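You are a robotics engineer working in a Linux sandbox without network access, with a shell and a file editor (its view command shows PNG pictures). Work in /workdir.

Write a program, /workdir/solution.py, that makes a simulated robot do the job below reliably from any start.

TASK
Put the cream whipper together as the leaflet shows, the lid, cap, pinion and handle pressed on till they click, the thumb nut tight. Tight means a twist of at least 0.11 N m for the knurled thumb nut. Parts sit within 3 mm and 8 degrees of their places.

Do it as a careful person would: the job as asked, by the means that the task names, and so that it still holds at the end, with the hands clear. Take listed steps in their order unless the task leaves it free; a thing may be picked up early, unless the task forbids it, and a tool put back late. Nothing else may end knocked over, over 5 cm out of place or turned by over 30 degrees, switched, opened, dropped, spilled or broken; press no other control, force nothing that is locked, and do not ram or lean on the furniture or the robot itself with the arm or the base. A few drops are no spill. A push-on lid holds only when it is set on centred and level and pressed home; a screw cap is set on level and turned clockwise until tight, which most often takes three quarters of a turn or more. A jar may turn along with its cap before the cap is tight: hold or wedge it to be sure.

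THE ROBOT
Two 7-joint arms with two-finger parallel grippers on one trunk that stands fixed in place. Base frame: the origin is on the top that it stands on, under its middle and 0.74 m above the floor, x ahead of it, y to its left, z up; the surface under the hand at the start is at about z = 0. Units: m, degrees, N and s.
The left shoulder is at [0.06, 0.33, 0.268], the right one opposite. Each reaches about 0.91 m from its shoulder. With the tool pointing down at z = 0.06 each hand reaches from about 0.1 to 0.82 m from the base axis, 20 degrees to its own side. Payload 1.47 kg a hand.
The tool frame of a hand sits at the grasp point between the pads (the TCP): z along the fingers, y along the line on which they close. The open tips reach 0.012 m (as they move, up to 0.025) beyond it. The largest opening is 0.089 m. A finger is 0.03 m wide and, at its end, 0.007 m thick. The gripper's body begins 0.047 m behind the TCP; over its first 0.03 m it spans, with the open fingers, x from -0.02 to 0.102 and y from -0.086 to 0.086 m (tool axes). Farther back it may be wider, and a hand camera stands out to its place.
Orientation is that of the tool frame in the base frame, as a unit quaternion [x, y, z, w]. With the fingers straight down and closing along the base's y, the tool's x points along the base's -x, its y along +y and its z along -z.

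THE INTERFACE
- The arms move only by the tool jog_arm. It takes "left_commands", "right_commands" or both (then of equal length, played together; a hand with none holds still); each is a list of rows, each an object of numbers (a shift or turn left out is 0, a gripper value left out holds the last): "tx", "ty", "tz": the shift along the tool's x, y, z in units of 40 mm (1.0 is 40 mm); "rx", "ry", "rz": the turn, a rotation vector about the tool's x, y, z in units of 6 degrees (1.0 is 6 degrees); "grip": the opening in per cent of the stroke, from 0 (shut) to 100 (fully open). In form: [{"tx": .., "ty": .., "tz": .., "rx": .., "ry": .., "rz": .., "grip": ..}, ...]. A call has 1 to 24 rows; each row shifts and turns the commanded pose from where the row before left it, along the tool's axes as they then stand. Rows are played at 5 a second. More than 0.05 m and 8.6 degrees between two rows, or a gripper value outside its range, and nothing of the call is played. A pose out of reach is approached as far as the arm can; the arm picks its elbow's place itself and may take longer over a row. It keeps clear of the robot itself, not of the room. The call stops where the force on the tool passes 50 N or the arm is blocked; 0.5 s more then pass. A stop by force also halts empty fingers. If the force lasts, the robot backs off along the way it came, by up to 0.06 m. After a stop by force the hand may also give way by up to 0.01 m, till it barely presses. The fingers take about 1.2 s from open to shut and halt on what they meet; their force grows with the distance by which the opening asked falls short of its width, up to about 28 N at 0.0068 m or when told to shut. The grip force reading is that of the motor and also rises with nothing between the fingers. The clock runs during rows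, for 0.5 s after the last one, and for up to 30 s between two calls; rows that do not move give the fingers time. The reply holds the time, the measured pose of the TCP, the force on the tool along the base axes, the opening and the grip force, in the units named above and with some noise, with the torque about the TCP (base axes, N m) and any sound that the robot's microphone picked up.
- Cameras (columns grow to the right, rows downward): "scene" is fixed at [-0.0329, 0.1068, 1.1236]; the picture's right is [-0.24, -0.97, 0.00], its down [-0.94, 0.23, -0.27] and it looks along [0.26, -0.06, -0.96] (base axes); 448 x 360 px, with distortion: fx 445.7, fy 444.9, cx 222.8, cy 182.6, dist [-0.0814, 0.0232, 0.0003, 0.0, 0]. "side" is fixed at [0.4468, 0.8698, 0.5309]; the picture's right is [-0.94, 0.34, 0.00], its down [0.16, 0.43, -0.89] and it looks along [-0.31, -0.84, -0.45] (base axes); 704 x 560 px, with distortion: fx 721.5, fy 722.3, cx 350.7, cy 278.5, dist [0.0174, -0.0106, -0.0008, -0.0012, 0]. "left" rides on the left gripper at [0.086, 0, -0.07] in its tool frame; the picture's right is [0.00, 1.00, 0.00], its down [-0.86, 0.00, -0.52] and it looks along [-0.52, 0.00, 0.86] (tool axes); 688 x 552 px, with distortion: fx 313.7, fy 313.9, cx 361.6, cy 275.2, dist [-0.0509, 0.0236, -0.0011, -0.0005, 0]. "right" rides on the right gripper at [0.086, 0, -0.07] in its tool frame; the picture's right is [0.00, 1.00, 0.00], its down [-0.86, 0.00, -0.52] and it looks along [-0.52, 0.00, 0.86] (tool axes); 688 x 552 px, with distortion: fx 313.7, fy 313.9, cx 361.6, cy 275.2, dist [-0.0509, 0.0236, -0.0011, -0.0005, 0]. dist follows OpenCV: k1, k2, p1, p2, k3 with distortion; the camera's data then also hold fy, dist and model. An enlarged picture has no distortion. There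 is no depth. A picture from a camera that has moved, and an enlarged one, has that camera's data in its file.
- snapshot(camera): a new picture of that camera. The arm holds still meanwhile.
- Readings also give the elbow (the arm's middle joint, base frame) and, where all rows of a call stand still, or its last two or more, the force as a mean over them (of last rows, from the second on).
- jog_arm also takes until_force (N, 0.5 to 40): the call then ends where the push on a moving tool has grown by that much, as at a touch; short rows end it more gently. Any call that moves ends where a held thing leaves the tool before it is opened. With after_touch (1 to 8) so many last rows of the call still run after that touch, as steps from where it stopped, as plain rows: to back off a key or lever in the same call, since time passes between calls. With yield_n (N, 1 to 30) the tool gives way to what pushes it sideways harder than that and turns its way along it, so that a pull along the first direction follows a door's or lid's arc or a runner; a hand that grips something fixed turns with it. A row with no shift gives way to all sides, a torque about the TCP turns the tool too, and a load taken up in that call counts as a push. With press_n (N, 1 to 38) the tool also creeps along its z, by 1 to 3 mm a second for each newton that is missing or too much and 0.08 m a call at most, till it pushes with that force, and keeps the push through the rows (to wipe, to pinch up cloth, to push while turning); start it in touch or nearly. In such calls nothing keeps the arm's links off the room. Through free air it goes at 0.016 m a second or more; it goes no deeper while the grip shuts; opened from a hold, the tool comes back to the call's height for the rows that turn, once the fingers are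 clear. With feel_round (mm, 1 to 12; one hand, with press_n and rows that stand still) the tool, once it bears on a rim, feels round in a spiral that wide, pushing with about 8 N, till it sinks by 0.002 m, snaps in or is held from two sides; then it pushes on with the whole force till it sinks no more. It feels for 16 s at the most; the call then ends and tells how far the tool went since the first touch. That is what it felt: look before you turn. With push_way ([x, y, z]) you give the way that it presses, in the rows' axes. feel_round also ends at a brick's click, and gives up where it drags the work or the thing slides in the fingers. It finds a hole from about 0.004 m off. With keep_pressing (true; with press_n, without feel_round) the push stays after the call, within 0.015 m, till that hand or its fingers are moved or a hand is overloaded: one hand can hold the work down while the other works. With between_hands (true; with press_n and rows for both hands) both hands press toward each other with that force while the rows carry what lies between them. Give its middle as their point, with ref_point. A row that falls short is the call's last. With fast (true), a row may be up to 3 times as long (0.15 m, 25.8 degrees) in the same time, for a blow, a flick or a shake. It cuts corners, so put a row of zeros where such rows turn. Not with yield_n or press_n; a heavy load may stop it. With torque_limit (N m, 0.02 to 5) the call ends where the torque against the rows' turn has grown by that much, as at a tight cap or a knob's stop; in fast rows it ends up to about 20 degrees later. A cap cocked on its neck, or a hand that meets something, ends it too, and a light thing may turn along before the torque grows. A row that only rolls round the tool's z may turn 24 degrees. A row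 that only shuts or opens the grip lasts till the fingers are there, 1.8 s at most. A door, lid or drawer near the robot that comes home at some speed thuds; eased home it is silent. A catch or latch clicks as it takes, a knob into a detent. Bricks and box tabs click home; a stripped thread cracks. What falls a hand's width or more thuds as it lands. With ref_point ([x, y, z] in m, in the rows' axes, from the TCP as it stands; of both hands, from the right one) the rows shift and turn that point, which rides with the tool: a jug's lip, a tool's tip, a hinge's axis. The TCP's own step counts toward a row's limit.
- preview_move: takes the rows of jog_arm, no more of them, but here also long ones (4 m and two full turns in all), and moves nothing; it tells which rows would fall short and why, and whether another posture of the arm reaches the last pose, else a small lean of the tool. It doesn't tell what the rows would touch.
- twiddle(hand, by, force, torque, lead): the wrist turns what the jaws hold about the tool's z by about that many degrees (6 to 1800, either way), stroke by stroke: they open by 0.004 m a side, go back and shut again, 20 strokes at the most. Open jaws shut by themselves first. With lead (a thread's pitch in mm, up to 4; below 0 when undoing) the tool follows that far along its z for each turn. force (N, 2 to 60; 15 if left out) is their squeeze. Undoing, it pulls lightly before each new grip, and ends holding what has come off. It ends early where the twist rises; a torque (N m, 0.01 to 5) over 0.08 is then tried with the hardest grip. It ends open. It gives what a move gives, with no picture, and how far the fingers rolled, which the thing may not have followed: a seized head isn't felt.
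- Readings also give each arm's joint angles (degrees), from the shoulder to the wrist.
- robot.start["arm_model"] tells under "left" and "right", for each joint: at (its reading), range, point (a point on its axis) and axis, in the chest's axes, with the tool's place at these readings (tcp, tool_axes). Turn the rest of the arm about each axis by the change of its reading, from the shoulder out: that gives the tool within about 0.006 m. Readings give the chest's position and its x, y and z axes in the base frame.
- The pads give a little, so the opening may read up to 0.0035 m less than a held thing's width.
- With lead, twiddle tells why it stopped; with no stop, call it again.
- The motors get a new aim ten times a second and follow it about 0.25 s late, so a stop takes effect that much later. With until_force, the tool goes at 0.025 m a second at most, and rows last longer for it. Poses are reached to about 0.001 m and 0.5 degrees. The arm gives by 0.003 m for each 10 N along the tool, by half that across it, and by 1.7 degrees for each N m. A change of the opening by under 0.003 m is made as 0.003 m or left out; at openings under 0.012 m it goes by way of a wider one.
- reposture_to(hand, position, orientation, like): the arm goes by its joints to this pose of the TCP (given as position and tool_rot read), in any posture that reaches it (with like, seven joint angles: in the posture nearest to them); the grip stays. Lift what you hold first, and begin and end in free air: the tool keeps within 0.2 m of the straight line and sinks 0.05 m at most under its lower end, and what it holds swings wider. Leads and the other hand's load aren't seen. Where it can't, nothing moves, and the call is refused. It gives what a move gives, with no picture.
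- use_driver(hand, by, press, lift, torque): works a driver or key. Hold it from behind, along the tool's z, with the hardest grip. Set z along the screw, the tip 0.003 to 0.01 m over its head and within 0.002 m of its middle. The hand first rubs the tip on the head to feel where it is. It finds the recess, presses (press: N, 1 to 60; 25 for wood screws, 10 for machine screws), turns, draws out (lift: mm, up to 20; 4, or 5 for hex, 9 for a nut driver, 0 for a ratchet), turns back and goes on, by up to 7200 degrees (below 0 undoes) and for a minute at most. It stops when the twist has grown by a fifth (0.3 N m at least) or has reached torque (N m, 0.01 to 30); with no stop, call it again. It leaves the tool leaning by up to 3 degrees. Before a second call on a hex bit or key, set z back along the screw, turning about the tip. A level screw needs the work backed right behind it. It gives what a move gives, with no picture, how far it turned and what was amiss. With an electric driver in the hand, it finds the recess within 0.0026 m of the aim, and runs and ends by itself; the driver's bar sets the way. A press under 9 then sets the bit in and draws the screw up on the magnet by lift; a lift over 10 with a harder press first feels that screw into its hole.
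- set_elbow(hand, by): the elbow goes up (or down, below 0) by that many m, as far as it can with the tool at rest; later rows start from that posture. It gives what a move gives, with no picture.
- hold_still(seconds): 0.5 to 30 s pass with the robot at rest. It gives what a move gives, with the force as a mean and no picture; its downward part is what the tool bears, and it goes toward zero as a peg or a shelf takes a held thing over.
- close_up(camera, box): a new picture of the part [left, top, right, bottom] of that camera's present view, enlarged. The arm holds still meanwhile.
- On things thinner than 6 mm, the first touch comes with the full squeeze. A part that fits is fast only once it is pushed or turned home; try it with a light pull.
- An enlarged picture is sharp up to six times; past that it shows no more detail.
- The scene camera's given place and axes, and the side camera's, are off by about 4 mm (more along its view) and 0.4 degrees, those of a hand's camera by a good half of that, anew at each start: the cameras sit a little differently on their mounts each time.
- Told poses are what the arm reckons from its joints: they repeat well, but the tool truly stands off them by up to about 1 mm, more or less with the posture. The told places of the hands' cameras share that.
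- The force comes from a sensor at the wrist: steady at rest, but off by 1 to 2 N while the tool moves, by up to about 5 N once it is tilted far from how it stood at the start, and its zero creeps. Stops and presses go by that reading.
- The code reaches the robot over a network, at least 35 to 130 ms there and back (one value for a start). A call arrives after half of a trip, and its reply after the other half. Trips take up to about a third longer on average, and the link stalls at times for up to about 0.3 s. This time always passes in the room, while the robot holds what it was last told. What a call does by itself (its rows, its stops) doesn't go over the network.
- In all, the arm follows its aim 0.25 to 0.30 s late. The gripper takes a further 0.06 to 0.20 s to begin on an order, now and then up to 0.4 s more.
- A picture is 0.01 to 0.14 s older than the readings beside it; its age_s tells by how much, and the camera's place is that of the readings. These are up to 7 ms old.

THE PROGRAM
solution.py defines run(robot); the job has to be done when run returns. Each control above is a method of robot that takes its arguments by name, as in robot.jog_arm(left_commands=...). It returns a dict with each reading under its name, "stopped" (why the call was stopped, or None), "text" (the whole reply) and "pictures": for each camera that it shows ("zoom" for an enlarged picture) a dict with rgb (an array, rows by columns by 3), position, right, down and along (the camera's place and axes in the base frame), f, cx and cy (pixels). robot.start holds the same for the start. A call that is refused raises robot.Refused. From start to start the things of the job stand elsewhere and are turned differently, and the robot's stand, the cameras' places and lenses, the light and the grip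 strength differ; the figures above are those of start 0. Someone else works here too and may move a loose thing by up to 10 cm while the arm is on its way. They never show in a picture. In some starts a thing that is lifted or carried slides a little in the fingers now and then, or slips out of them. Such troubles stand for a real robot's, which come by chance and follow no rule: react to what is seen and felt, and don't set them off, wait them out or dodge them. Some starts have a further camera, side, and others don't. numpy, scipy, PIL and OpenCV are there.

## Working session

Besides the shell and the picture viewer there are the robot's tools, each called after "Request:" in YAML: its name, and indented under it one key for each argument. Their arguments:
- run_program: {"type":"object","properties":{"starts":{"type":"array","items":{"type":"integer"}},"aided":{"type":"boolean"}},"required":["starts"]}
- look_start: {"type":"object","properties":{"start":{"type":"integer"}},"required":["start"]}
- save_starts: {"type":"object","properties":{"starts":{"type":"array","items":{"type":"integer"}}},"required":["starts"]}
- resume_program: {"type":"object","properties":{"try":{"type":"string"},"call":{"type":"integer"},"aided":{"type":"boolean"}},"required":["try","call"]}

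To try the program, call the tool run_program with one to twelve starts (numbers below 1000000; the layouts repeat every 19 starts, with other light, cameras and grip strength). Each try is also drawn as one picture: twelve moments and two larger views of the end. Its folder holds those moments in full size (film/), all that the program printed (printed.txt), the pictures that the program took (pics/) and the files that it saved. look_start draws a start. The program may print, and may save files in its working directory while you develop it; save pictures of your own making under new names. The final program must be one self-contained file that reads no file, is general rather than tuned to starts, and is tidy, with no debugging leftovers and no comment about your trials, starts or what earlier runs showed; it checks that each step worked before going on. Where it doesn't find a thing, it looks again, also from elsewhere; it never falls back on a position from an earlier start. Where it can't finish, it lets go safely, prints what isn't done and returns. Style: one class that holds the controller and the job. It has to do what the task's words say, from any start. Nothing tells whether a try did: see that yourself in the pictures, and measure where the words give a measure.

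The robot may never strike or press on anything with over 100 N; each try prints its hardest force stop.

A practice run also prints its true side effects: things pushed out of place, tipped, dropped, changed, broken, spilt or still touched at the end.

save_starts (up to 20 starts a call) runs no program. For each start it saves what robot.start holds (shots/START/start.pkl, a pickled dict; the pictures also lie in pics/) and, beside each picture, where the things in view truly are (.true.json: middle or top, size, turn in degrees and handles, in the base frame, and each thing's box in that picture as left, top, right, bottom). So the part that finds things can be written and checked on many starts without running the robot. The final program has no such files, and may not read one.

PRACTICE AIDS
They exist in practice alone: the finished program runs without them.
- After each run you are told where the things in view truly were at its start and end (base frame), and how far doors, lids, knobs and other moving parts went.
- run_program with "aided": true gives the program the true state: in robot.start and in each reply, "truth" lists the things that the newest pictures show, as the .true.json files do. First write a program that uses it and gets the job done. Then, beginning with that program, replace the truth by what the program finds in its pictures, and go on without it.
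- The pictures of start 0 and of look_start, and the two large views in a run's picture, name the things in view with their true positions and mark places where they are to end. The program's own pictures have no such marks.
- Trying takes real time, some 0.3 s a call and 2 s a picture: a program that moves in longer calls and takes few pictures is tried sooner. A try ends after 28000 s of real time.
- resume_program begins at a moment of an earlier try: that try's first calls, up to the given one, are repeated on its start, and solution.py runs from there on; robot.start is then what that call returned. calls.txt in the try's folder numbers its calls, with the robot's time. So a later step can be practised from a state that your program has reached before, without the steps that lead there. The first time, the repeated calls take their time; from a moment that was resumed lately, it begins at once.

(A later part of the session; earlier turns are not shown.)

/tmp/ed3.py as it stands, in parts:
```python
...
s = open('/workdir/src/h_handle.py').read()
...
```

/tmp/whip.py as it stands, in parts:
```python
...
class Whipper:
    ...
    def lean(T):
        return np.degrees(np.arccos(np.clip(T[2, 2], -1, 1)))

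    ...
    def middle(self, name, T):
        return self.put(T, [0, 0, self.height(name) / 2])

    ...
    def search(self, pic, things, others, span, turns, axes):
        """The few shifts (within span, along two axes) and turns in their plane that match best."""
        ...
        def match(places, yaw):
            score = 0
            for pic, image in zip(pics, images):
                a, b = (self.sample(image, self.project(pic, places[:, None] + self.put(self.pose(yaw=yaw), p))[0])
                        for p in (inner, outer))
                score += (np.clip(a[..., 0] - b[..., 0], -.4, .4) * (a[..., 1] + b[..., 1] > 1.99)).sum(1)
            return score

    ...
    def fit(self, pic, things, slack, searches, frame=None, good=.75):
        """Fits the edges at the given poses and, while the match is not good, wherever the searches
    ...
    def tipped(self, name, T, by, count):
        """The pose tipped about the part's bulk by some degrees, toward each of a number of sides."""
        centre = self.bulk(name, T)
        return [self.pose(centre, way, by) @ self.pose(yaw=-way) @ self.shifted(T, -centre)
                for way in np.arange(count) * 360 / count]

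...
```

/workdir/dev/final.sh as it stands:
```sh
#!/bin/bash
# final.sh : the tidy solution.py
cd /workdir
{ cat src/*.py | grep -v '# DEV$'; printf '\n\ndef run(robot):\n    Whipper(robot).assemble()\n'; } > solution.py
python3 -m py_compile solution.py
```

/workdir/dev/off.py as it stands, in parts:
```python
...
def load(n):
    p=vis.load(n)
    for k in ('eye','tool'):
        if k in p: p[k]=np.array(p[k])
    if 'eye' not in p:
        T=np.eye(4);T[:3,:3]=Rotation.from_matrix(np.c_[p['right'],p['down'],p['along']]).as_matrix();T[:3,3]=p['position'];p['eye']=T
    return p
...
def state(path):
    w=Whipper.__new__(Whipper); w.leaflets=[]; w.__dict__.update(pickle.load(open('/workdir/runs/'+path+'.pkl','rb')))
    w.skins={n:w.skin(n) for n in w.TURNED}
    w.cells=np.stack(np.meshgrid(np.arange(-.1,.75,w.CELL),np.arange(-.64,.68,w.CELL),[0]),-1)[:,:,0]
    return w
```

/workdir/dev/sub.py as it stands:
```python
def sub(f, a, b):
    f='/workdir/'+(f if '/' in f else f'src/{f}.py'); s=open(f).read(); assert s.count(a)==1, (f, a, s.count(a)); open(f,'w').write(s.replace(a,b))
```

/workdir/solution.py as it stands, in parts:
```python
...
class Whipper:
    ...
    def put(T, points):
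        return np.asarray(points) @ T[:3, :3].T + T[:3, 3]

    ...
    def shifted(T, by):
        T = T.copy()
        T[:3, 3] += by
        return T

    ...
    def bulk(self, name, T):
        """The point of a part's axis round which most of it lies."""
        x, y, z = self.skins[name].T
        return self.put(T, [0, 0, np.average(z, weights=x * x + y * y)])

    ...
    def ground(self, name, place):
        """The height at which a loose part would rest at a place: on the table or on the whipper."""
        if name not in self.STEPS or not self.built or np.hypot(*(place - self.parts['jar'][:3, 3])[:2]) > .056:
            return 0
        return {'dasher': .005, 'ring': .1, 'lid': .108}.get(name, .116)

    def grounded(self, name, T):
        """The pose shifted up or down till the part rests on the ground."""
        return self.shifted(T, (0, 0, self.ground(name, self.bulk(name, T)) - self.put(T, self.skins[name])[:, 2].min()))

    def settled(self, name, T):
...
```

```bash
cd /workdir; . dev/env; cat > dev/t_ring5.py <<'E'
from off import *
import re, time
from multiprocessing import Pool
w = state('050_start315/state_c2_1'); w.held = None
def one(x):
    f, line, prev = x
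    p = load(f); name, T = p['things'][0]; T = np.array(T); w.parts = {n: np.array(P) for n, P in p['others']}
    last = np.array(load(prev)['things'][0][1])
    m = re.search(r'ERR \[(.*?)\] tilt (\d+)', line)
    out = f"{f[14:-4]} {p['share']:.2f} true {m[2]}"
    for start, bys, srch in ((T, (7, 7, 7), ()), (last, (7, 7, 7), ()), (T, (10, 7, 7), [(.008, (0,), (0, 1))]), (last, (12, 7, 7), ())):
        t = time.time(); P, other = start, p['share']
        for by in bys:
            if .3 < other < .75:
                P, other = max((w.fit(p, [(name, Q)], [5, 5, 8, 8, 8, 8], srch) for Q in w.tipped(name, P, by, 6)), key=lambda fit: fit[1])
        err = np.array(m[1].split(), float) + (w.middle(name, P) - w.middle(name, T)) * 1000
        out += f" | {other:.2f} lean {w.lean(P):.0f} e {np.linalg.norm(err):.1f} {time.time() - t:.0f}s"
    return out
jobs = []
for d in sorted(glob.glob('/workdir/runs/050*')) + sorted(glob.glob('/workdir/runs/04[37]*')):
    prev = None
    for line in open(d + '/log.txt'):
        m = re.match(r'(k\d+_identify_ring) s(\d+)', line)
        if m and int(m[2]) > 55: prev = f'{d}/{m[1]}.png'
        m = re.match(r'(k\d+_measure_(ring)) s(\d+) .*lean ([\d.]+).*ERR', line)
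        if m and int(m[3]) < 70 and prev: jobs.append((f'{d}/{m[1]}.png', line, prev))
cv2.setNumThreads(1)
print('\n'.join(Pool(2).map(one, jobs[:14], 1)))
E
cd dev; timeout 550 python3 t_ring5.py
```

```text
050_start315/k099_measure_ring 0.36 true 12 | 0.37 lean 8 e 6.6 1s | 0.65 lean 12 e 1.8 1s | 0.85 lean 12 e 1.1 4s | 0.64 lean 12 e 1.5 1s
050_start315/k103_measure_ring 0.35 true 12 | 0.38 lean 18 e 10.3 1s | 0.66 lean 12 e 1.6 1s | 0.86 lean 12 e 1.1 4s | 0.63 lean 13 e 2.6 1s
050_start315/k107_measure_ring 0.37 true 12 | 0.37 lean 7 e 6.0 1s | 0.86 lean 12 e 1.8 0s | 0.86 lean 12 e 1.8 4s | 0.86 lean 12 e 1.8 1s
050_start315/k114_measure_ring 0.36 true 12 | 0.36 lean 7 e 5.4 1s | 0.86 lean 12 e 1.8 0s | 0.86 lean 12 e 1.8 4s | 0.87 lean 12 e 1.8 1s
050_start315/k118_measure_ring 0.37 true 12 | 0.34 lean 6 e 7.0 1s | 0.86 lean 12 e 1.2 1s | 0.86 lean 12 e 1.2 3s | 0.86 lean 12 e 1.2 1s
050_start315/k125_measure_ring 0.36 true 12 | 0.36 lean 7 e 7.1 1s | 0.85 lean 12 e 0.8 1s | 0.86 lean 12 e 0.8 4s | 0.86 lean 12 e 0.8 1s
043_start215/k490_measure_ring 0.45 true 8 | 0.41 lean 10 e 3.4 1s | 0.86 lean 8 e 1.9 0s | 0.86 lean 8 e 1.9 2s | 0.59 lean 6 e 3.3 1s
043_start215/k494_measure_ring 0.42 true 8 | 0.42 lean 10 e 2.8 1s | 0.86 lean 8 e 1.5 0s | 0.86 lean 8 e 1.5 1s | 0.61 lean 6 e 3.2 1s
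043_start215/k498_measure_ring 0.42 true 8 | 0.83 lean 8 e 0.5 0s | 0.83 lean 8 e 0.5 0s | 0.83 lean 8 e 0.5 1s | 0.83 lean 8 e 0.5 1s
043_start215/k512_measure_ring 0.65 true 10 | 0.71 lean 7 e 3.2 1s | 0.71 lean 4 e 6.8 1s | 0.72 lean 4 e 6.8 4s | 0.72 lean 4 e 6.8 1s
```

```bash
cd /workdir; . dev/env; cd dev; python3 - <<'E'
from sub import sub
sub('f_look', """            for _ in range(3):
                if .3 < other < .75:
                    P, other = max((self.fit(pic, [(name, P)], [5, 5, 8, 8, 8, 8], ())
                                    for P in self.tipped(name, P, 7, 6)), key=lambda fit: fit[1])
""", """            for by in (10, 7, 7):
                if .3 < other < .75:
                    P, other = max((self.fit(pic, [(name, P)], [5, 5, 8, 8, 8, 8], [(.008, (0,), (0, 1))])
                                    for P in self.tipped(name, P, by, 6)), key=lambda fit: fit[1])
""")
E
cd ..; cat src/d_plan.py; dev/final.sh; python3 dev/lint.py; wc solution.py
```

```text
    # ------------------------------------------------------------------ reach and clearance

    def skin(self, name):
        """Points spread over a part's surface, in its own frame."""
        points = []
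        for x, y, profile in self.TURNED[name]:
            o = np.array(profile, float)
            for a, b in zip(o, o[1:]):
                for r, z in np.linspace(a, b, int(np.linalg.norm(b - a) / 6) + 2):
                    turn = np.linspace(0, 2 * np.pi, int(r * 1.1) + 4, endpoint=False)
                    points.append(np.c_[x + r * np.cos(turn), y + r * np.sin(turn), z + 0 * turn])
        for middle, half, _ in self.BLOCKS.get(name, ()):
            grid = np.meshgrid(*(np.linspace(-h, h, int(h / 3) + 2) for h in half))
            points.append(np.stack(grid, -1).reshape(-1, 3) + middle)
        return np.unique(np.vstack(points).round(1), axis=0) / 1000

    @staticmethod
    def sheet(across, up):
        """Points of the leaflet in its own frame, from -1 to 1 across it and from 0 to 1 up it."""
        return np.c_[(up - .5) * .193, across * .21, up * .265]

    def obstacles(self, skip=()):
        """Balls (x, y, z, radius) over all that stands on the table, the robot's fixed parts too."""
        balls = [(x, y, .097, .018) for x in np.arange(-.1, .07, .02) for y in (-.015, .015)]
        balls += [(-.005 - .26 * z, 0, .11 + z, .026) for z in np.arange(0, .7, .025)]
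        balls += [(0, 0, .02, .06)]
        for arm in self.arms.values():
            x, y = arm['point'][0, :2]
            balls += [(x, y, z, .05) for z in np.arange(.03, .22, .03)]
            balls += [(x + .057 * np.cos(a), y + .057 * np.sin(a), .004, .008) for a in np.arange(0, 6.3, .2)]
            balls += [(x - .075, y, .035, .035)]
        for T in () if 'leaflet' in skip else self.leaflets:
            across, up = (a.ravel() for a in np.meshgrid(np.linspace(-1, 1, 25), np.linspace(0, 1, 19)))
            balls += [(*point, .014) for point in self.put(T, self.sheet(across, up))]
        points = [self.put(T, self.skins[name]) for name, T in self.parts.items() if name not in skip]
        return np.vstack([balls, *(np.c_[p, np.zeros(len(p))] for p in points)])

    def idle_arm(self, hand):
        """Balls over the room that the robot keeps free round a parked arm."""
        x, y = self.arms[hand]['point'][0, :2]
        return [(x, y, z, r) for z, r in ((.05, .08), (.15, .09), (.27, .135), (.38, .1), (.48, .09), (.57, .09))]

    def hand_gap(self, T, opening, balls):
        """The gripper's clearance at a pose; its body counts 6 mm bigger than it is."""
        middles, halves = self.hand_boxes(opening)
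        padding = np.where(np.isin(np.arange(len(middles)), (5, 6, 7, 8)), 0, .006)
        floor = self.put(T, middles)[:, 2] - halves @ np.abs(T[2, :3]) - padding
        gap = (floor + (padding == 0) * .02).min()
        local = (balls[:, :3] - T[:3, 3]) @ T[:3, :3]
        near = self.box_gap(local, (.027, 0, -.122), (.085, .09, .148)) < balls[:, 3] + .025
        if near.any():
            gaps = self.box_gap(local[near, None], middles, halves) - padding - balls[near, 3:]
            gap = min(gap, gaps.min())
        return min(gap, .02)

    def wall_gap(self, T):
        """The gripper's clearance from the wall behind the leaflet."""
        middles, halves = self.hand_boxes(self.STROKE)
        wall = self.leaflets[-1][0, 3] + .17 if self.leaflets else np.inf
        return wall - (self.put(T, middles)[:, 0] + halves @ np.abs(T[0, :3])).max()

    def load_gap(self, name, T, balls):
        """The clearance of a carried part, taken as a cylinder."""
        local = (balls[:, :3] - T[:3, 3]) @ T[:3, :3]
        half = self.height(name) / 2
        d = np.c_[np.hypot(local[:, 0], local[:, 1]) - self.radius(name), np.abs(local[:, 2] - half) - half]
        return (np.linalg.norm(np.maximum(d, 0), axis=1) - balls[:, 3]).min()

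    def chain(self, hand, q):
        """Joint places, joint axes and tool poses for rows of joint angles."""
        arm = self.arms[hand]
        R, t = np.tile(np.eye(3), (len(q), 1, 1)), np.zeros((len(q), 3))
        places, axes = [], []
        for point, axis, turn in zip(arm['point'], self.unit(arm['axis']), np.radians(q - arm['at']).T):
            places.append(R @ point + t)
            axes.append(R @ axis)
            R = R @ Rotation.from_rotvec(turn[:, None] * axis).as_matrix()
            t = places[-1] - R @ point
        T = np.tile(np.eye(4), (len(q), 1, 1))
        T[:, :3, :3], T[:, :3, 3] = R, t
        return np.stack(places, 1), np.stack(axes, 1), T @ arm['tool']

    def joint_room(self, hand, q):
        low, high = self.arms[hand]['range'].T
        return np.minimum(q - low, high - q)

    def solve(self, hand, q, targets, rounds, free=None):
        """Joint angles near q that reach the targets, and which of them do. Unless the free joints
        are given, those near their limits are spared."""
        for _ in range(rounds):
            places, axes, T = self.chain(hand, q)
            turn = Rotation.from_matrix(targets[..., :3, :3] @ T[:, :3, :3].transpose(0, 2, 1)).as_rotvec()
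            miss = np.c_[targets[..., :3, 3] - T[:, :3, 3], .2 * turn]
            ease = np.clip(self.joint_room(hand, q) / 25, .15, 1) if free is None else np.tile(free, (len(q), 1))
            J = np.concatenate([np.cross(axes, T[:, None, :3, 3] - places), .2 * axes], 2) * ease[..., None]
            step = J @ np.linalg.solve(J.transpose(0, 2, 1) @ J + 3e-5 * np.eye(6), miss[..., None])
            step = np.degrees(step[..., 0]) * ease
            q = q + step * np.minimum(1, 25 / (np.abs(step).max(1, keepdims=True) + 1e-9))
        return q, np.linalg.norm(miss, axis=1) < .001

    def arm_balls(self, hand, q):
        """Balls over the shoulder (0-2), upper arm (3-5), elbow (6-7), forearm (8-13) and wrist.
        The forearm bows out to one side at both of its ends."""
        places, axes, T = self.chain(hand, q)
        shoulder, top, elbow, wrist = (places[:, i] for i in (1, 2, 3, 5))
        back = axes[:, 4] * np.sign(((elbow - wrist) * axes[:, 4]).sum(1, keepdims=True))
        sides = -self.arms[hand]['axis'][0, 2] * axes
        centres = ([shoulder + k * axes[:, 1] for k in (-.045, 0, .045)]
                   + [shoulder + k * (top - shoulder) for k in (.25, .5, .75)]
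                   + [elbow + k * axes[:, 3] for k in (-.035, .035)]
                   + [wrist + .27 * back + .045 * sides[:, 3]]
                   + [wrist + k * back + out * sides[:, 5]
                      for k, out in ((.28, 0), (.21, 0), (.14, .008), (.08, .05), (.02, .055))]
                   + [wrist + k * axes[:, 5] for k in (-.025, .025)] + [T[:, :3, 3] - .22 * T[:, :3, 2]])
        return np.stack(centres, 1), np.array([.055] * 8 + [.045] * 9), T

    def arm_gap(self, hand, q, opening, balls):
        """For rows of joint angles: the clearance of the arm from itself and from the balls."""
        centres, radii, T = self.arm_balls(hand, q)
        apart = np.linalg.norm(centres[:, 11:, None] - centres[:, None, :5], axis=-1)
        gaps = [(apart - radii[11:, None] - radii[:5]).min((1, 2))]
        local = (centres[:, :12] - T[:, None, :3, 3]) @ T[:, :3, :3]
        gaps.append((self.box_gap(local[:, :, None], *self.hand_boxes(opening)) - radii[:12, None]).min((1, 2)))
        moving = centres[:, 5:]
        gaps.append((moving[..., 2] - radii[5:] - .02).min(1))
        balls = balls[balls[:, 2] + balls[:, 3] > moving[..., 2].min() - .09]
        balls = np.vstack([balls[balls[:, 3] > 0], balls[balls[:, 3] == 0][::9] + [0, 0, 0, .015]])
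        if len(balls):
            squares = (moving ** 2).sum(-1)[..., None] + (balls[:, :3] ** 2).sum(1) - 2 * moving @ balls[:, :3].T
            gaps.append((np.sqrt(np.abs(squares)) - radii[5:, None] - balls[:, 3]).min((1, 2)))
        return np.min(gaps, 0)

    def postures(self, hand, path, opening, balls):
        """The best joint angles at the path's first pose from which the arm can follow all of it,
        with their cost; None if there are none."""
        arm, end = self.arms[hand], path[-1]
        if np.linalg.norm(end[:3, 3] - .2 * end[:3, 2] - arm['point'][1]) > .85:
            return None
        sign = arm['axis'][0, 2]
        wrist = end[:3, 3] - .2 * end[:3, 2] - arm['point'][0]
        bearing = np.degrees(np.arctan2(wrist[1], wrist[0]))
        seeds = np.array([(bearing - .9 * swivel, -25, swivel, 130, roll, 70, 0)
                          for swivel in (0, 15, -15, 35, -35, 60, -60, 90, -90) for roll in (0, 80, -80)], float)
        seeds[:, 0:5:2] *= sign
        R = self.chain(hand, seeds)[2][:, :3, :3].transpose(0, 2, 1) @ end[:3, :3]
        seeds[:, 6] = -sign * np.degrees(np.arctan2(R[:, 1, 0] - R[:, 0, 1], R[:, 0, 0] + R[:, 1, 1]))
        seeds[:, 6] *= -sign * np.sign(arm['axis'][6] @ arm['tool'][:3, 2])
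        q, fine = self.solve(hand, seeds, end, 18, np.array([1, 1, 0, 1, 1, 1, 1]))
        q[:, 0::2] = (q[:, 0::2] + 180) % 360 - 180
        cost = np.abs(q[:, 2]) / 100 + np.abs(q[:, 4]) / 150
        room, gap = np.full(len(q), 25.0), np.full(len(q), .03)
        for T in path[::-1]:
            q, reached = self.solve(hand, q, T, 5)
            room = np.min([room, self.joint_room(hand, q).min(1), q[:, 3] - 25, q[:, 5] - 10], 0)
            fine &= reached & (room > 3)
            if not fine.any():
                return None
            q, cost, room, gap, fine = (a[fine] for a in (q, cost, room, gap, fine))
            gap = np.minimum(gap, self.arm_gap(hand, q, opening, balls))
            fine = gap > 0
        cost = np.where(fine, cost + (25 - room) / 25 + (.03 - gap) * 40, np.inf)
        return (q[cost.argmin()], cost.min()) if fine.any() else None

    def way_in(self, T, back):
        """The poses from travelling height down to T, by way of a hovering one that is back from it."""
        rise = max(self.travel_height() - T[2, 3] - back[2], 0)
        return ([self.shifted(T, back + np.array([0, 0, k * rise])) for k in (1, .5)]
                + [self.shifted(T, k * np.array(back)) for k in (1, .6, .3, 0)])

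    def travel_height(self):
        tallest = max([.13] + [T[2, 3] + self.height(name) for name, T in self.parts.items()])
        hang = .03
        if self.held:
            hang = max(hang, self.put(self.held[2], self.skins[self.held[1]])[:, 2].max())
        return tallest + hang + .05

    def ranked(self, options, balls):
        """Yields those options that are clear and in reach, the best first. An option is a dict
        with hand, tool, opening, back (from there to where it hovers) and cost."""
        waiting = [(o['cost'], i, 0, o) for i, o in enumerate(options)]
        heapq.heapify(waiting)
        around = {hand: np.vstack([balls, self.idle_arm(self.other(hand))]) for hand in self.HANDS}
        while waiting:
            cost, i, stage, o = heapq.heappop(waiting)
            balls = around[o['hand']]
            if stage == 0:
                o['path'] = self.way_in(o['tool'], o['back'])
                gap = .02
                for T in o['path'][::-1]:
                    gap = min(gap, self.hand_gap(T, o['opening'], balls), self.wall_gap(T))
                    if 'load' in o:
                        gap = min(gap, self.load_gap(o['load'][0], T @ o['load'][1], balls))
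                    if gap < .001:
                        break
                else:
                    heapq.heappush(waiting, (cost + max(.012 - gap, 0) * 120, i, 1, o))
            elif stage == 1:
                found = self.postures(o['hand'], o['path'], o['opening'], balls)
                if found:
                    o['joints'] = found[0]
                    heapq.heappush(waiting, (cost + found[1], i, 2, o))
            else:
                yield dict(o, cost=cost)

    def tool_pose(self, place, yaw, tilt=0.0):
        """The tool with its camera side toward yaw, leaning away from that side by tilt degrees."""
        return self.pose(place, yaw, -tilt) @ np.diag([1.0, -1, -1, 1])
stored never read {'lost'}
undefined set()
long [1122]
  1924  13175 106022 solution.py
```

```bash
cd /workdir; . dev/env; sed -n 1122p solution.py; cd dev; python3 - <<'E'
from sub import sub
sub('f_look', """        return self.shifted(T, (0, 0, self.ground(name, self.bulk(name, T)) - self.put(T, self.skins[name])[:, 2].min()))
""", """        lowest = self.put(T, self.skins[name])[:, 2].min()
        return self.shifted(T, (0, 0, self.ground(name, self.bulk(name, T)) - lowest))
""")
E
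cd ..; dev/final.sh; python3 dev/lint.py; grep -n -E "print\(|DEV|self\.(note|tell|miss|dump)\(" solution.py; cp solution.py dev/final_051.py; cp -r src dev/src_051; md5sum solution.py
```

```text
        return self.shifted(T, (0, 0, self.ground(name, self.bulk(name, T)) - self.put(T, self.skins[name])[:, 2].min()))
stored never read {'lost'}
undefined set()
long []
1737:        print('The crank does not point outward.')
1862:                print(f'Setback: {setback}.')
1913:            print(f'Giving up: {trouble}.')
1921:        print(f'Not done: {", ".join(undone)}.' if undone else 'The whipper is put together.')
e9916845437f640c33f7d54696052537  solution.py
```

Request:
run_program:
  starts: [219,220,221,222,223,224,225,226,227,228]
  aided: false

```text
start 219: the program ran to its end; ended at 1077 s after 593 calls; force stops 0; side effects: none; picture: runs/051_start219/film.png
truly, at the start (base frame, m): whipper jar middle [0.293, -0.103, 0.055], turned -54.0 degrees; wooden dasher middle [0.357, 0.071, 0.062], turned 87.0 degrees; rubber sealing ring middle [0.266, 0.381, 0.004], turned -70.0 degrees; black spacer middle [0.115, -0.153, 0.005], turned -93.0 degrees; crank wheel middle [0.194, -0.43, 0.012], turned 130.0 degrees; whipper lid middle [0.467, -0.374, 0.028], turned 140.0 degrees; strainer cap middle [0.478, -0.19, 0.009], turned 60.0 degrees; brass pinion middle [0.446, 0.176, 0.01], turned -48.0 degrees; knurled thumb nut middle [0.416, -0.147, 0.008], turned -30.0 degrees; crank handle middle [0.444, 0.013, 0.009], turned 18.0 degrees; cream pancheon middle [0.682, -0.56, 0.04], turned -90.0 degrees; whipper leaflet middle [0.671, -0.034, 0.133], turned -92.0 degrees
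truly, at the end (base frame, m): whipper jar middle [0.29, -0.101, 0.055], turned -55.0 degrees; wooden dasher middle [0.29, -0.101, 0.071], turned -2.0 degrees; rubber sealing ring middle [0.289, -0.1, 0.098], turned 8.0 degrees; black spacer middle [0.275, -0.058, 0.121], turned -116.0 degrees; crank wheel middle [0.275, -0.058, 0.137], turned 108.0 degrees; whipper lid middle [0.29, -0.101, 0.13], turned 109.0 degrees; strainer cap middle [0.327, -0.101, 0.125], turned 158.0 degrees; brass pinion middle [0.29, -0.101, 0.131], turned -137.0 degrees; knurled thumb nut middle [0.274, -0.058, 0.151], turned -118.0 degrees; crank handle middle [0.266, -0.033, 0.158], turned 168.0 degrees
Setback: the dasher is not where it was.
Setback: the ring has slipped out of the fingers.
Setback: the ring has slipped out of the fingers.
Setback: the right hand does not get to the wheel.
The whipper is put together.

start 220: the program ran to its end; ended at 914 s after 483 calls; force stops 0; side effects: none; picture: runs/051_start220/film.png
truly, at the start (base frame, m): whipper jar middle [0.127, 0.057, 0.055], turned 170.0 degrees; wooden dasher middle [0.302, 0.174, 0.062], turned -94.0 degrees; rubber sealing ring middle [0.227, 0.322, 0.004], turned 72.0 degrees; black spacer middle [0.369, 0.085, 0.005], turned -170.0 degrees; crank wheel middle [0.408, -0.354, 0.012], turned 144.0 degrees; whipper lid middle [0.38, -0.192, 0.028], turned -13.0 degrees; strainer cap middle [0.281, -0.282, 0.009], turned 177.0 degrees; brass pinion middle [0.095, -0.121, 0.01], turned 34.0 degrees; knurled thumb nut middle [0.235, -0.178, 0.008], turned -82.0 degrees; crank handle middle [0.402, -0.032, 0.009], turned -105.0 degrees; whipper leaflet middle [0.625, -0.114,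 0.133], turned -90.0 degrees
truly, at the end (base frame, m): whipper jar middle [0.133, 0.071, 0.055], turned 159.0 degrees; wooden dasher middle [0.133, 0.071, 0.071], turned 179.0 degrees; rubber sealing ring middle [0.134, 0.071, 0.098], turned 141.0 degrees; black spacer middle [0.168, 0.1, 0.121], turned -80.0 degrees; crank wheel middle [0.168, 0.1, 0.137], turned 42.0 degrees; whipper lid middle [0.133, 0.071, 0.13], turned 39.0 degrees; strainer cap middle [0.147, 0.035, 0.125], turned -14.0 degrees; brass pinion middle [0.133, 0.071, 0.131], turned -26.0 degrees; knurled thumb nut middle [0.169, 0.1, 0.151], turned -178.0 degrees; crank handle middle [0.188, 0.118, 0.158], turned -123.0 degrees
The whipper is put together.

start 221: the program ran to its end; ended at 1028 s after 545 calls; force stops 0; side effects: none; picture: runs/051_start221/film.png
truly, at the start (base frame, m): whipper jar middle [0.396, -0.001, 0.055], turned 157.0 degrees; wooden dasher middle [0.143, 0.054, 0.062], turned 75.0 degrees; rubber sealing ring middle [0.441, 0.337, 0.004], turned 167.0 degrees; black spacer middle [0.207, -0.105, 0.005], turned -81.0 degrees; crank wheel middle [0.243, -0.391, 0.012], turned -129.0 degrees; whipper lid middle [0.438, -0.47, 0.028], turned 94.0 degrees; strainer cap middle [0.385, -0.184, 0.009], turned -77.0 degrees; brass pinion middle [0.371, 0.146, 0.01], turned 103.0 degrees; knurled thumb nut middle [0.443, -0.284, 0.008], turned 180.0 degrees; crank handle middle [0.425, 0.221, 0.009], turned -142.0 degrees; whipper leaflet middle [0.599, -0.071, 0.133], turned -93.0 degrees
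truly, at the end (base frame, m): whipper jar middle [0.396, 0.001, 0.055], turned 156.0 degrees; wooden dasher middle [0.396, 0.001, 0.071], turned 68.0 degrees; rubber sealing ring middle [0.396, 0.001, 0.098], turned -102.0 degrees; black spacer middle [0.351, 0.01, 0.121], turned -61.0 degrees; crank wheel middle [0.351, 0.01, 0.137], turned 169.0 degrees; whipper lid middle [0.396, 0.001, 0.13], turned 169.0 degrees; strainer cap middle [0.415, 0.034, 0.125], turned -159.0 degrees; brass pinion middle [0.396, 0.001, 0.131], turned -42.0 degrees; knurled thumb nut middle [0.351, 0.01, 0.151], turned -28.0 degrees; crank handle middle [0.325, 0.015, 0.158], turned -9.0 degrees
Setback: the ring has slipped out of the fingers.
Setback: the wheel has slipped out of the fingers.
The whipper is put together.

start 222: the program ran to its end; ended at 1031 s after 570 calls; force stops 0; side effects: none; picture: runs/051_start222/film.png
truly, at the start (base frame, m): whipper jar middle [0.184, -0.095, 0.055], turned 29.0 degrees; wooden dasher middle [0.424, 0.165, 0.062], turned 171.0 degrees; rubber sealing ring middle [0.344, 0.402, 0.004], turned 111.0 degrees; black spacer middle [0.421, 0.018, 0.005], turned 18.0 degrees; crank wheel middle [0.256, -0.454, 0.012], turned -152.0 degrees; whipper lid middle [0.394, -0.263, 0.028], turned 10.0 degrees; strainer cap middle [0.39, -0.156, 0.009], turned 37.0 degrees; brass pinion middle [0.312, 0.094, 0.01], turned 141.0 degrees; knurled thumb nut middle [0.39, -0.365, 0.008], turned -112.0 degrees; crank handle middle [0.236, 0.115, 0.009], turned 33.0 degrees; whipper leaflet middle [0.668, -0.079, 0.133], turned -73.0 degrees
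truly, at the end (base frame, m): whipper jar middle [0.182, -0.096, 0.055], turned 24.0 degrees; wooden dasher middle [0.182, -0.095, 0.071], turned 134.0 degrees; rubber sealing ring middle [0.182, -0.096, 0.098], turned 165.0 degrees; black spacer middle [0.208, -0.133, 0.121], turned -168.0 degrees; crank wheel middle [0.208, -0.133, 0.137], turned -54.0 degrees; whipper lid middle [0.182, -0.096, 0.13], turned -55.0 degrees; strainer cap middle [0.146, -0.106, 0.125], turned -166.0 degrees; brass pinion middle [0.182, -0.095, 0.131], turned -139.0 degrees; knurled thumb nut middle [0.208, -0.134, 0.151], turned -151.0 degrees; crank handle middle [0.224, -0.155, 0.158], turned 120.0 degrees
Setback: the pinion has slipped out of the fingers.
Setback: the pinion has slipped out of the fingers.
The whipper is put together.

start 223: the program ran to its end; ended at 884 s after 493 calls; force stops 0; side effects: none; picture: runs/051_start223/film.png
truly, at the start (base frame, m): whipper jar middle [0.42, -0.049, 0.055], turned -79.0 degrees; wooden dasher middle [0.508, 0.267, 0.062], turned 59.0 degrees; rubber sealing ring middle [0.241, 0.343, 0.004], turned 108.0 degrees; black spacer middle [0.258, -0.001, 0.005], turned 101.0 degrees; crank wheel middle [0.303, -0.423, 0.012], turned -85.0 degrees; whipper lid middle [0.349, -0.216, 0.028], turned -9.0 degrees; strainer cap middle [0.463, -0.306, 0.009], turned -135.0 degrees; brass pinion middle [0.229, 0.062, 0.01], turned -78.0 degrees; knurled thumb nut middle [0.145, 0.042, 0.008], turned -35.0 degrees; crank handle middle [0.451, 0.113, 0.009], turned 61.0 degrees; whipper leaflet middle [0.686, -0.014, 0.133], turned -92.0 degrees
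truly, at the end (base frame, m): whipper jar middle [0.42, -0.049, 0.055], turned -80.0 degrees; wooden dasher middle [0.42, -0.049, 0.071], turned 3.0 degrees; rubber sealing ring middle [0.42, -0.05, 0.098], turned 109.0 degrees; black spacer middle [0.38, -0.027, 0.121], turned 122.0 degrees; crank wheel middle [0.38, -0.026, 0.137], turned 152.0 degrees; whipper lid middle [0.42, -0.049, 0.13], turned 150.0 degrees; strainer cap middle [0.448, -0.024, 0.125], turned 166.0 degrees; brass pinion middle [0.42, -0.049, 0.131], turned 178.0 degrees; knurled thumb nut middle [0.38, -0.026, 0.151], turned -105.0 degrees; crank handle middle [0.356, -0.014, 0.158], turned 6.0 degrees
The whipper is put together.

start 224: the program ran to its end; ended at 947 s after 511 calls; force stops 0; side effects: none; picture: runs/051_start224/film.png
truly, at the start (base frame, m): whipper jar middle [0.363, -0.058, 0.055], turned 164.0 degrees; wooden dasher middle [0.089, 0.127, 0.062], turned -136.0 degrees; rubber sealing ring middle [0.362, 0.34, 0.004], turned 57.0 degrees; black spacer middle [0.309, -0.371, 0.005], turned -11.0 degrees; crank wheel middle [0.193, -0.241, 0.012], turned -129.0 degrees; whipper lid middle [0.348, -0.24, 0.028], turned -94.0 degrees; strainer cap middle [0.237, -0.089, 0.009], turned 155.0 degrees; brass pinion middle [0.233, -0.026, 0.01], turned 109.0 degrees; knurled thumb nut middle [0.252, 0.085, 0.008], turned -18.0 degrees; crank handle middle [0.19, 0.077, 0.009], turned -63.0 degrees; whipper leaflet middle [0.621, -0.018, 0.133], turned -87.0 degrees
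truly, at the end (base frame, m): whipper jar middle [0.363, -0.059, 0.055], turned 157.0 degrees; wooden dasher middle [0.363, -0.059, 0.071], turned -76.0 degrees; rubber sealing ring middle [0.363, -0.059, 0.098], turned 112.0 degrees; black spacer middle [0.357, -0.104, 0.121], turned 44.0 degrees; crank wheel middle [0.357, -0.104, 0.137], turned -95.0 degrees; whipper lid middle [0.363, -0.059, 0.13], turned -97.0 degrees; strainer cap middle [0.328, -0.043, 0.125], turned -52.0 degrees; brass pinion middle [0.363, -0.059, 0.131], turned 15.0 degrees; knurled thumb nut middle [0.357, -0.105, 0.151], turned 67.0 degrees; crank handle middle [0.355, -0.131, 0.158], turned -56.0 degrees
Setback: the spacer does not go on.
The whipper is put together.

start 225: the program ran to its end; ended at 983 s after 552 calls; force stops 0; side effects: none; picture: runs/051_start225/film.png
truly, at the start (base frame, m): whipper jar middle [0.135, 0.048, 0.055], turned -18.0 degrees; wooden dasher middle [0.45, 0.206, 0.062], turned -40.0 degrees; rubber sealing ring middle [0.377, 0.48, 0.004], turned -129.0 degrees; black spacer middle [0.397, -0.046, 0.005], turned 88.0 degrees; crank wheel middle [0.118, -0.161, 0.012], turned 44.0 degrees; whipper lid middle [0.393, -0.201, 0.028], turned -155.0 degrees; strainer cap middle [0.299, -0.063, 0.009], turned -174.0 degrees; brass pinion middle [0.184, 0.157, 0.01], turned -87.0 degrees; knurled thumb nut middle [0.358, -0.343, 0.008], turned 11.0 degrees; crank handle middle [0.273, 0.045, 0.009], turned -17.0 degrees; whipper leaflet middle [0.687, 0.098, 0.133], turned -82.0 degrees; cream pancheon middle [0.682, -0.41, 0.04], turned -90.0 degrees
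truly, at the end (base frame, m): whipper jar middle [0.136, 0.048, 0.055], turned -19.0 degrees; wooden dasher middle [0.136, 0.048, 0.071], turned -41.0 degrees; rubber sealing ring middle [0.136, 0.048, 0.098], turned 70.0 degrees; black spacer middle [0.152, 0.091, 0.121], turned 107.0 degrees; crank wheel middle [0.152, 0.091, 0.137], turned 67.0 degrees; whipper lid middle [0.136, 0.048, 0.13], turned 69.0 degrees; strainer cap middle [0.165, 0.024, 0.125], turned -135.0 degrees; brass pinion middle [0.136, 0.048, 0.131], turned -157.0 degrees; knurled thumb nut middle [0.153, 0.091, 0.151], turned -172.0 degrees; crank handle middle [0.163, 0.116, 0.158], turned 147.0 degrees
Setback: the cap does not go on.
Setback: there is no room to take the pinion.
Setback: there is no room to take the pinion.
The whipper is put together.

start 226: the program ran to its end; ended at 956 s after 523 calls; force stops 0; side effects: none; picture: runs/051_start226/film.png
truly, at the start (base frame, m): whipper jar middle [0.212, 0.094, 0.055], turned -136.0 degrees; wooden dasher middle [0.381, 0.166, 0.062], turned 153.0 degrees; rubber sealing ring middle [0.35, 0.449, 0.004], turned -148.0 degrees; black spacer middle [0.3, -0.327, 0.005], turned -80.0 degrees; crank wheel middle [0.433, -0.404, 0.012], turned 104.0 degrees; whipper lid middle [0.304, -0.137, 0.028], turned -128.0 degrees; strainer cap middle [0.241, -0.424, 0.009], turned -45.0 degrees; brass pinion middle [0.37, 0.281, 0.01], turned 55.0 degrees; knurled thumb nut middle [0.085, -0.036, 0.008], turned -149.0 degrees; crank handle middle [0.224, 0.274, 0.009], turned 43.0 degrees; whipper leaflet middle [0.584, -0.009, 0.133], turned -90.0 degrees
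truly, at the end (base frame, m): whipper jar middle [0.217, 0.097, 0.055], turned -134.0 degrees; wooden dasher middle [0.217, 0.097, 0.071], turned -47.0 degrees; rubber sealing ring middle [0.216, 0.097, 0.098], turned 115.0 degrees; black spacer middle [0.255, 0.121, 0.121], turned -100.0 degrees; crank wheel middle [0.255, 0.121, 0.137], turned 31.0 degrees; whipper lid middle [0.217, 0.097, 0.13], turned 32.0 degrees; strainer cap middle [0.225, 0.06, 0.125], turned -62.0 degrees; brass pinion middle [0.217, 0.097, 0.131], turned -161.0 degrees; knurled thumb nut middle [0.256, 0.121, 0.151], turned -80.0 degrees; crank handle middle [0.278, 0.135, 0.158], turned -174.0 degrees
The whipper is put together.

start 227: the program ran to its end; ended at 1003 s after 666 calls; force stops 0; side effects: none; picture: runs/051_start227/film.png
truly, at the start (base frame, m): whipper jar middle [0.313, 0.062, 0.055], turned -1.0 degrees; wooden dasher middle [0.241, 0.198, 0.062], turned -131.0 degrees; rubber sealing ring middle [0.324, 0.412, 0.004], turned -159.0 degrees; black spacer middle [0.482, 0.214, 0.005], turned -125.0 degrees; crank wheel middle [0.18, -0.289, 0.012], turned -180.0 degrees; whipper lid middle [0.455, -0.05, 0.028], turned 8.0 degrees; strainer cap middle [0.473, 0.081, 0.009], turned -89.0 degrees; brass pinion middle [0.104, 0.183, 0.01], turned -11.0 degrees; knurled thumb nut middle [0.155, -0.045, 0.008], turned 153.0 degrees; crank handle middle [0.243, 0.535, 0.009], turned 130.0 degrees; whipper leaflet middle [0.642, 0.224, 0.133], turned -91.0 degrees
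truly, at the end (base frame, m): whipper jar middle [0.313, 0.061, 0.055], turned -1.0 degrees; wooden dasher middle [0.313, 0.061, 0.071], turned -110.0 degrees; rubber sealing ring middle [0.312, 0.06, 0.098], turned 121.0 degrees; black spacer middle [0.482, 0.214, 0.005], turned -125.0 degrees; crank wheel middle [0.18, -0.289, 0.012], turned -180.0 degrees; whipper lid middle [0.313, 0.061, 0.13], turned -90.0 degrees; strainer cap middle [0.473, 0.081, 0.009], turned -89.0 degrees; brass pinion middle [0.104, 0.183, 0.01], turned -11.0 degrees; knurled thumb nut middle [0.155, -0.045, 0.008], turned 153.0 degrees; crank handle middle [0.243, 0.535, 0.009], turned 130.0 degrees
Setback: the jar is not where it was.
Setback: the jar is not found.
Setback: the jar is not found.
Setback: the jar is not found.
Setback: the jar is not found.
Setback: the jar is not found.
Setback: the jar is not found.
Setback: the jar is not found.
Setback: the jar is not found.
Setback: the jar is not found.
Setback: the jar is not found.
Setback: the jar is not found.
Setback: the jar is not found.
Setback: the jar is not found.
Setback: the jar is not found.
Setback: the jar is not found.
Setback: the jar is not found.
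Setback: the jar is not found.
Setback: the jar is not found.
Setback: the jar is not found.
Giving up: the jar is not found.
Not done: lid, cap, pinion, spacer, wheel, nut, handle.

start 228: the program ran to its end; ended at 1096 s after 709 calls; force stops 0; side effects: none; picture: runs/051_start228/film.png
truly, at the start (base frame, m): whipper jar middle [0.316, 0.116, 0.055], turned 81.0 degrees; wooden dasher middle [0.133, 0.176, 0.062], turned 81.0 degrees; rubber sealing ring middle [0.197, 0.333, 0.004], turned -69.0 degrees; black spacer middle [0.206, 0.087, 0.005], turned -172.0 degrees; crank wheel middle [0.168, -0.042, 0.012], turned -123.0 degrees; whipper lid middle [0.306, -0.137, 0.028], turned 20.0 degrees; strainer cap middle [0.307, -0.278, 0.009], turned -74.0 degrees; brass pinion middle [0.156, -0.169, 0.01], turned -133.0 degrees; knurled thumb nut middle [0.44, -0.376, 0.008], turned 3.0 degrees; crank handle middle [0.107, 0.043, 0.009], turned 142.0 degrees; whipper leaflet middle [0.563, -0.02, 0.133], turned -87.0 degrees; cream pancheon middle [0.582, -0.46, 0.04], turned -90.0 degrees
truly, at the end (base frame, m): whipper jar middle [0.316, 0.117, 0.055], turned 81.0 degrees; wooden dasher middle [0.316, 0.117, 0.071], turned 130.0 degrees; rubber sealing ring middle [0.316, 0.118, 0.098], turned 119.0 degrees; black spacer middle [0.206, 0.087, 0.005], turned -172.0 degrees; crank wheel middle [0.168, -0.042, 0.012], turned -123.0 degrees; whipper lid middle [0.316, 0.117, 0.13], turned 110.0 degrees; strainer cap middle [0.307, -0.278, 0.009], turned -74.0 degrees; brass pinion middle [0.156, -0.169, 0.01], turned -133.0 degrees; knurled thumb nut middle [0.44, -0.376, 0.008], turned 3.0 degrees; crank handle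 middle [0.107, 0.043, 0.009], turned 142.0 degrees
Setback: the dasher has slipped out of the fingers.
Setback: the jar is not where it was.
Setback: the jar is not found.
Setback: the jar is not found.
Setback: the jar is not found.
Setback: the jar is not found.
Setback: the jar is not found.
Setback: the jar is not found.
Setback: the jar is not found.
Setback: the jar is not found.
Setback: the jar is not found.
Setback: the jar is not found.
Setback: the jar is not found.
Setback: the jar is not found.
Setback: the jar is not found.
Setback: the jar is not found.
Setback: the jar is not found.
Setback: the jar is not found.
Setback: the jar is not found.
Setback: the jar is not found.
Setback: the jar is not found.
Giving up: the jar is not found.
Not done: lid, cap, pinion, spacer, wheel, nut, handle.
```

```bash
cd /workdir; for s in 227 228; do ls runs/051_start$s; ls runs/051_start$s/pics | wc -l; grep -n -E "click|snap|press_n" runs/051_start$s/calls.txt | grep -v snapshot | cut -c1-200 | tail -8; done; sed -n 1,5p runs/051_start227/calls.txt | cut -c1-200
```

```text
calls.txt
film
film.png
pics
printed.txt
solution.py
364
calls.txt
film
film.png
pics
printed.txt
solution.py
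388
1 5.2 s reposture_to
2 7.7 s reposture_to
3 9.4 s reposture_to
4 12.9 s reposture_to
5 13.0 s preview_move
```

View /workdir/runs/051_start227/film.png

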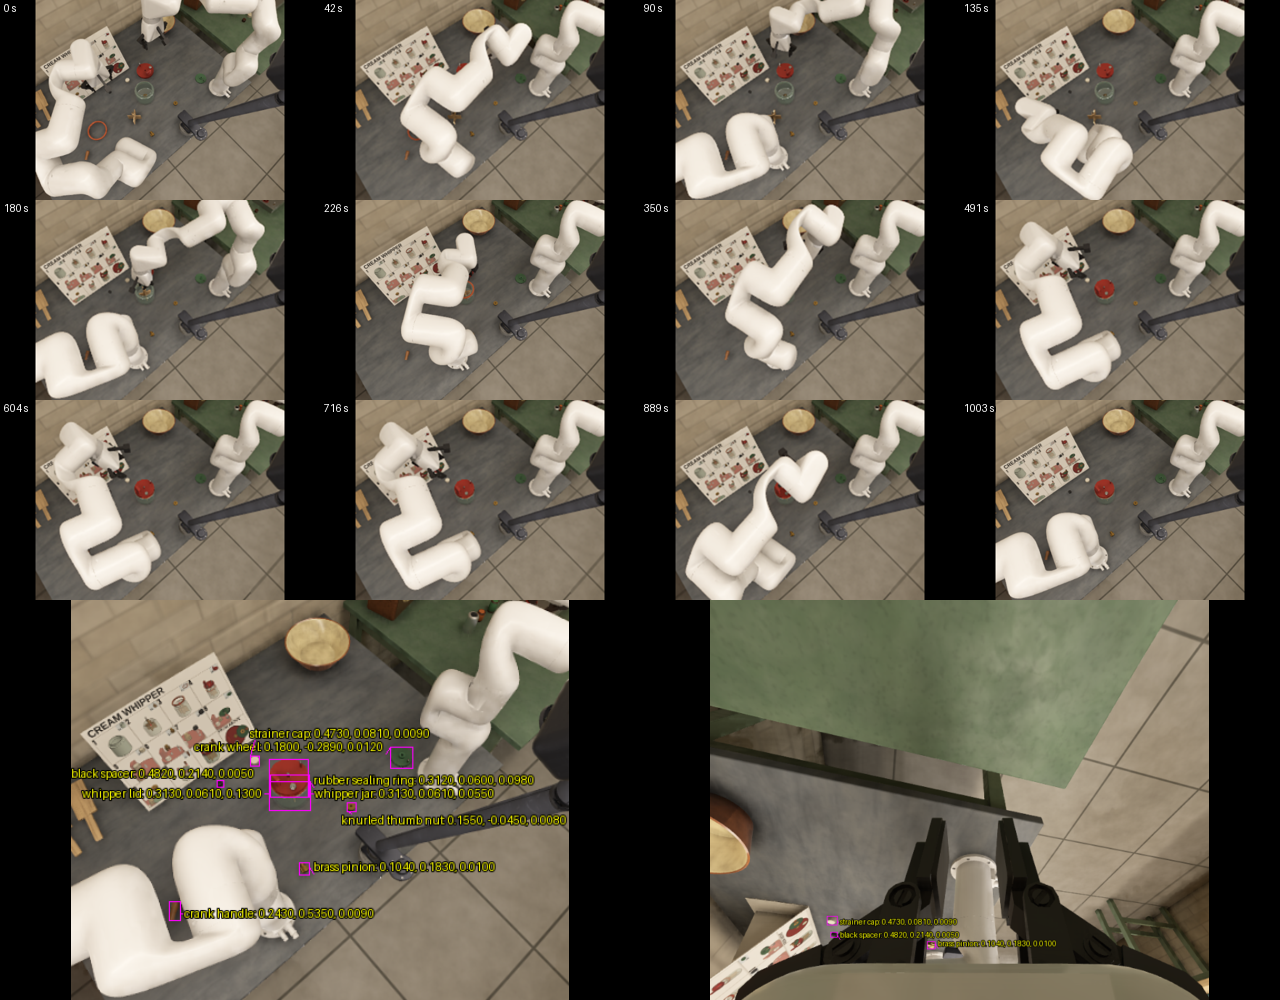

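```bash
cd /workdir; ls runs/051_start227/pics | grep png | tr '\n' ' ' | cut -c1-3000; echo; awk '{print $1,$2,$4}' runs/051_start227/calls.txt | sed -n 175,260p | tr '\n' ';'
```

```text
000_left.png 000_right.png 000_scene.png 000_side.png 009_left.png 010_zoom.png 011_zoom.png 012_zoom.png 013_zoom.png 014_zoom.png 016_zoom.png 017_zoom.png 018_zoom.png 020_zoom.png 021_zoom.png 022_zoom.png 023_zoom.png 028_left.png 029_zoom.png 030_zoom.png 035_left.png 036_zoom.png 037_zoom.png 046_right.png 047_zoom.png 048_zoom.png 053_right.png 054_zoom.png 059_zoom.png 064_zoom.png 069_zoom.png 073_zoom.png 080_zoom.png 086_zoom.png 096_zoom.png 100_zoom.png 105_zoom.png 109_zoom.png 115_zoom.png 121_zoom.png 122_scene.png 133_zoom.png 140_zoom.png 143_zoom.png 144_zoom.png 147_zoom.png 148_zoom.png 154_zoom.png 155_zoom.png 157_scene.png 167_zoom.png 174_zoom.png 179_zoom.png 180_zoom.png 182_zoom.png 183_zoom.png 189_zoom.png 190_zoom.png 192_scene.png 198_zoom.png 205_zoom.png 208_zoom.png 209_zoom.png 212_zoom.png 213_zoom.png 232_zoom.png 233_zoom.png 240_zoom.png 244_zoom.png 249_zoom.png 253_zoom.png 258_zoom.png 262_zoom.png 266_zoom.png 271_zoom.png 275_zoom.png 279_zoom.png 284_zoom.png 288_zoom.png 292_zoom.png 297_zoom.png 301_zoom.png 305_zoom.png 310_zoom.png 314_zoom.png 318_zoom.png 322_zoom.png 327_zoom.png 331_zoom.png 335_zoom.png 340_zoom.png 344_zoom.png 348_zoom.png 352_zoom.png 356_zoom.png 361_zoom.png 365_zoom.png 369_zoom.png 373_zoom.png 377_zoom.png 382_zoom.png 386_zoom.png 390_zoom.png 394_zoom.png 399_zoom.png 403_zoom.png 407_zoom.png 411_zoom.png 416_zoom.png 420_zoom.png 424_zoom.png 428_zoom.png 432_zoom.png 437_zoom.png 441_zoom.png 445_zoom.png 449_zoom.png 453_zoom.png 458_zoom.png 462_zoom.png 466_zoom.png 470_zoom.png 474_zoom.png 478_zoom.png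 483_zoom.png 487_zoom.png 491_zoom.png 495_zoom.png 499_zoom.png 503_zoom.png 508_zoom.png 512_zoom.png 516_zoom.png 520_zoom.png 524_zoom.png 528_zoom.png 533_zoom.png 537_zoom.png 541_zoom.png 545_zoom.png 549_zoom.png 553_zoom.png 558_zoom.png 562_zoom.png 566_zoom.png 570_zoom.png 574_zoom.png 578_zoom.png 582_zoom.png 587_zoom.png 591_zoom.png 595_zoom.png 599_zoom.png 603_zoom.png 607_zoom.png 611_zoom.png 616_zoom.png 620_zoom.png 624_zoom.png 628_zoom.png 632_zoom.png 636_zoom.png 640_zoom.png 644_zoom.png 649_zoom.png 653_zoom.png 657_zoom.png 661_zoom.png 665_zoom.png 669_zoom.png 673_zoom.png 677_zoom.png 682_zoom.png 686_zoom.png 690_zoom.png 694_zoom.png 698_zoom.png 702_zoom.png 706_zoom.png 710_zoom.png 715_zoom.png 719_zoom.png 

175 241.2 close_up;176 241.9 preview_move;177 247.0 jog_arm;178 247.1 close_up;179 247.3 close_up;180 251.6 jog_arm;181 251.6 close_up;182 251.9 close_up;183 253.3 jog_arm;184 256.2 jog_arm;185 257.4 jog_arm;186 258.8 jog_arm;187 259.8 jog_arm;188 260.8 jog_arm;189 262.2 reposture_to;190 262.3 preview_move;191 263.5 jog_arm;192 264.5 jog_arm;193 265.5 jog_arm;194 268.4 jog_arm;195 270.4 jog_arm;196 272.3 jog_arm;197 274.3 jog_arm;198 275.7 jog_arm;199 276.7 jog_arm;200 276.8 close_up;201 278.0 close_up;202 280.2 jog_arm;203 284.3 reposture_to;204 284.3 preview_move;205 286.3 jog_arm;206 287.1 jog_arm;207 287.2 close_up;208 291.9 reposture_to;209 292.1 preview_move;210 292.8 jog_arm;211 292.9 close_up;212 296.2 reposture_to;213 296.3 preview_move;214 297.1 jog_arm;215 297.2 close_up;216 304.1 reposture_to;217 304.1 preview_move;218 304.9 jog_arm;219 305.0 close_up;220 311.5 reposture_to;221 311.6 preview_move;222 312.4 jog_arm;223 312.4 close_up;224 319.7 reposture_to;225 319.9 preview_move;226 320.6 jog_arm;227 320.7 close_up;228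 324.9 reposture_to;229 324.9 preview_move;230 325.7 jog_arm;231 325.8 close_up;232 329.8 reposture_to;233 329.9 preview_move;234 330.6 jog_arm;235 330.7 close_up;236 334.2 reposture_to;237 334.2 preview_move;238 335.0 jog_arm;239 335.1 close_up;240 342.1 reposture_to;241 342.2 preview_move;242 343.0 jog_arm;243 343.1 close_up;244 349.5 reposture_to;245 349.6 preview_move;246 350.4 jog_arm;247 350.5 close_up;248 357.8 reposture_to;249 357.8 preview_move;250 358.6 jog_arm;251 358.7 close_up;252 362.8 reposture_to;253 362.9 preview_move;254 363.7 jog_arm;255 363.8 close_up;256 367.8 reposture_to;257 367.8 preview_move;258 368.6 jog_arm;259 368.7 close_up;260 372.1 reposture_to;
```

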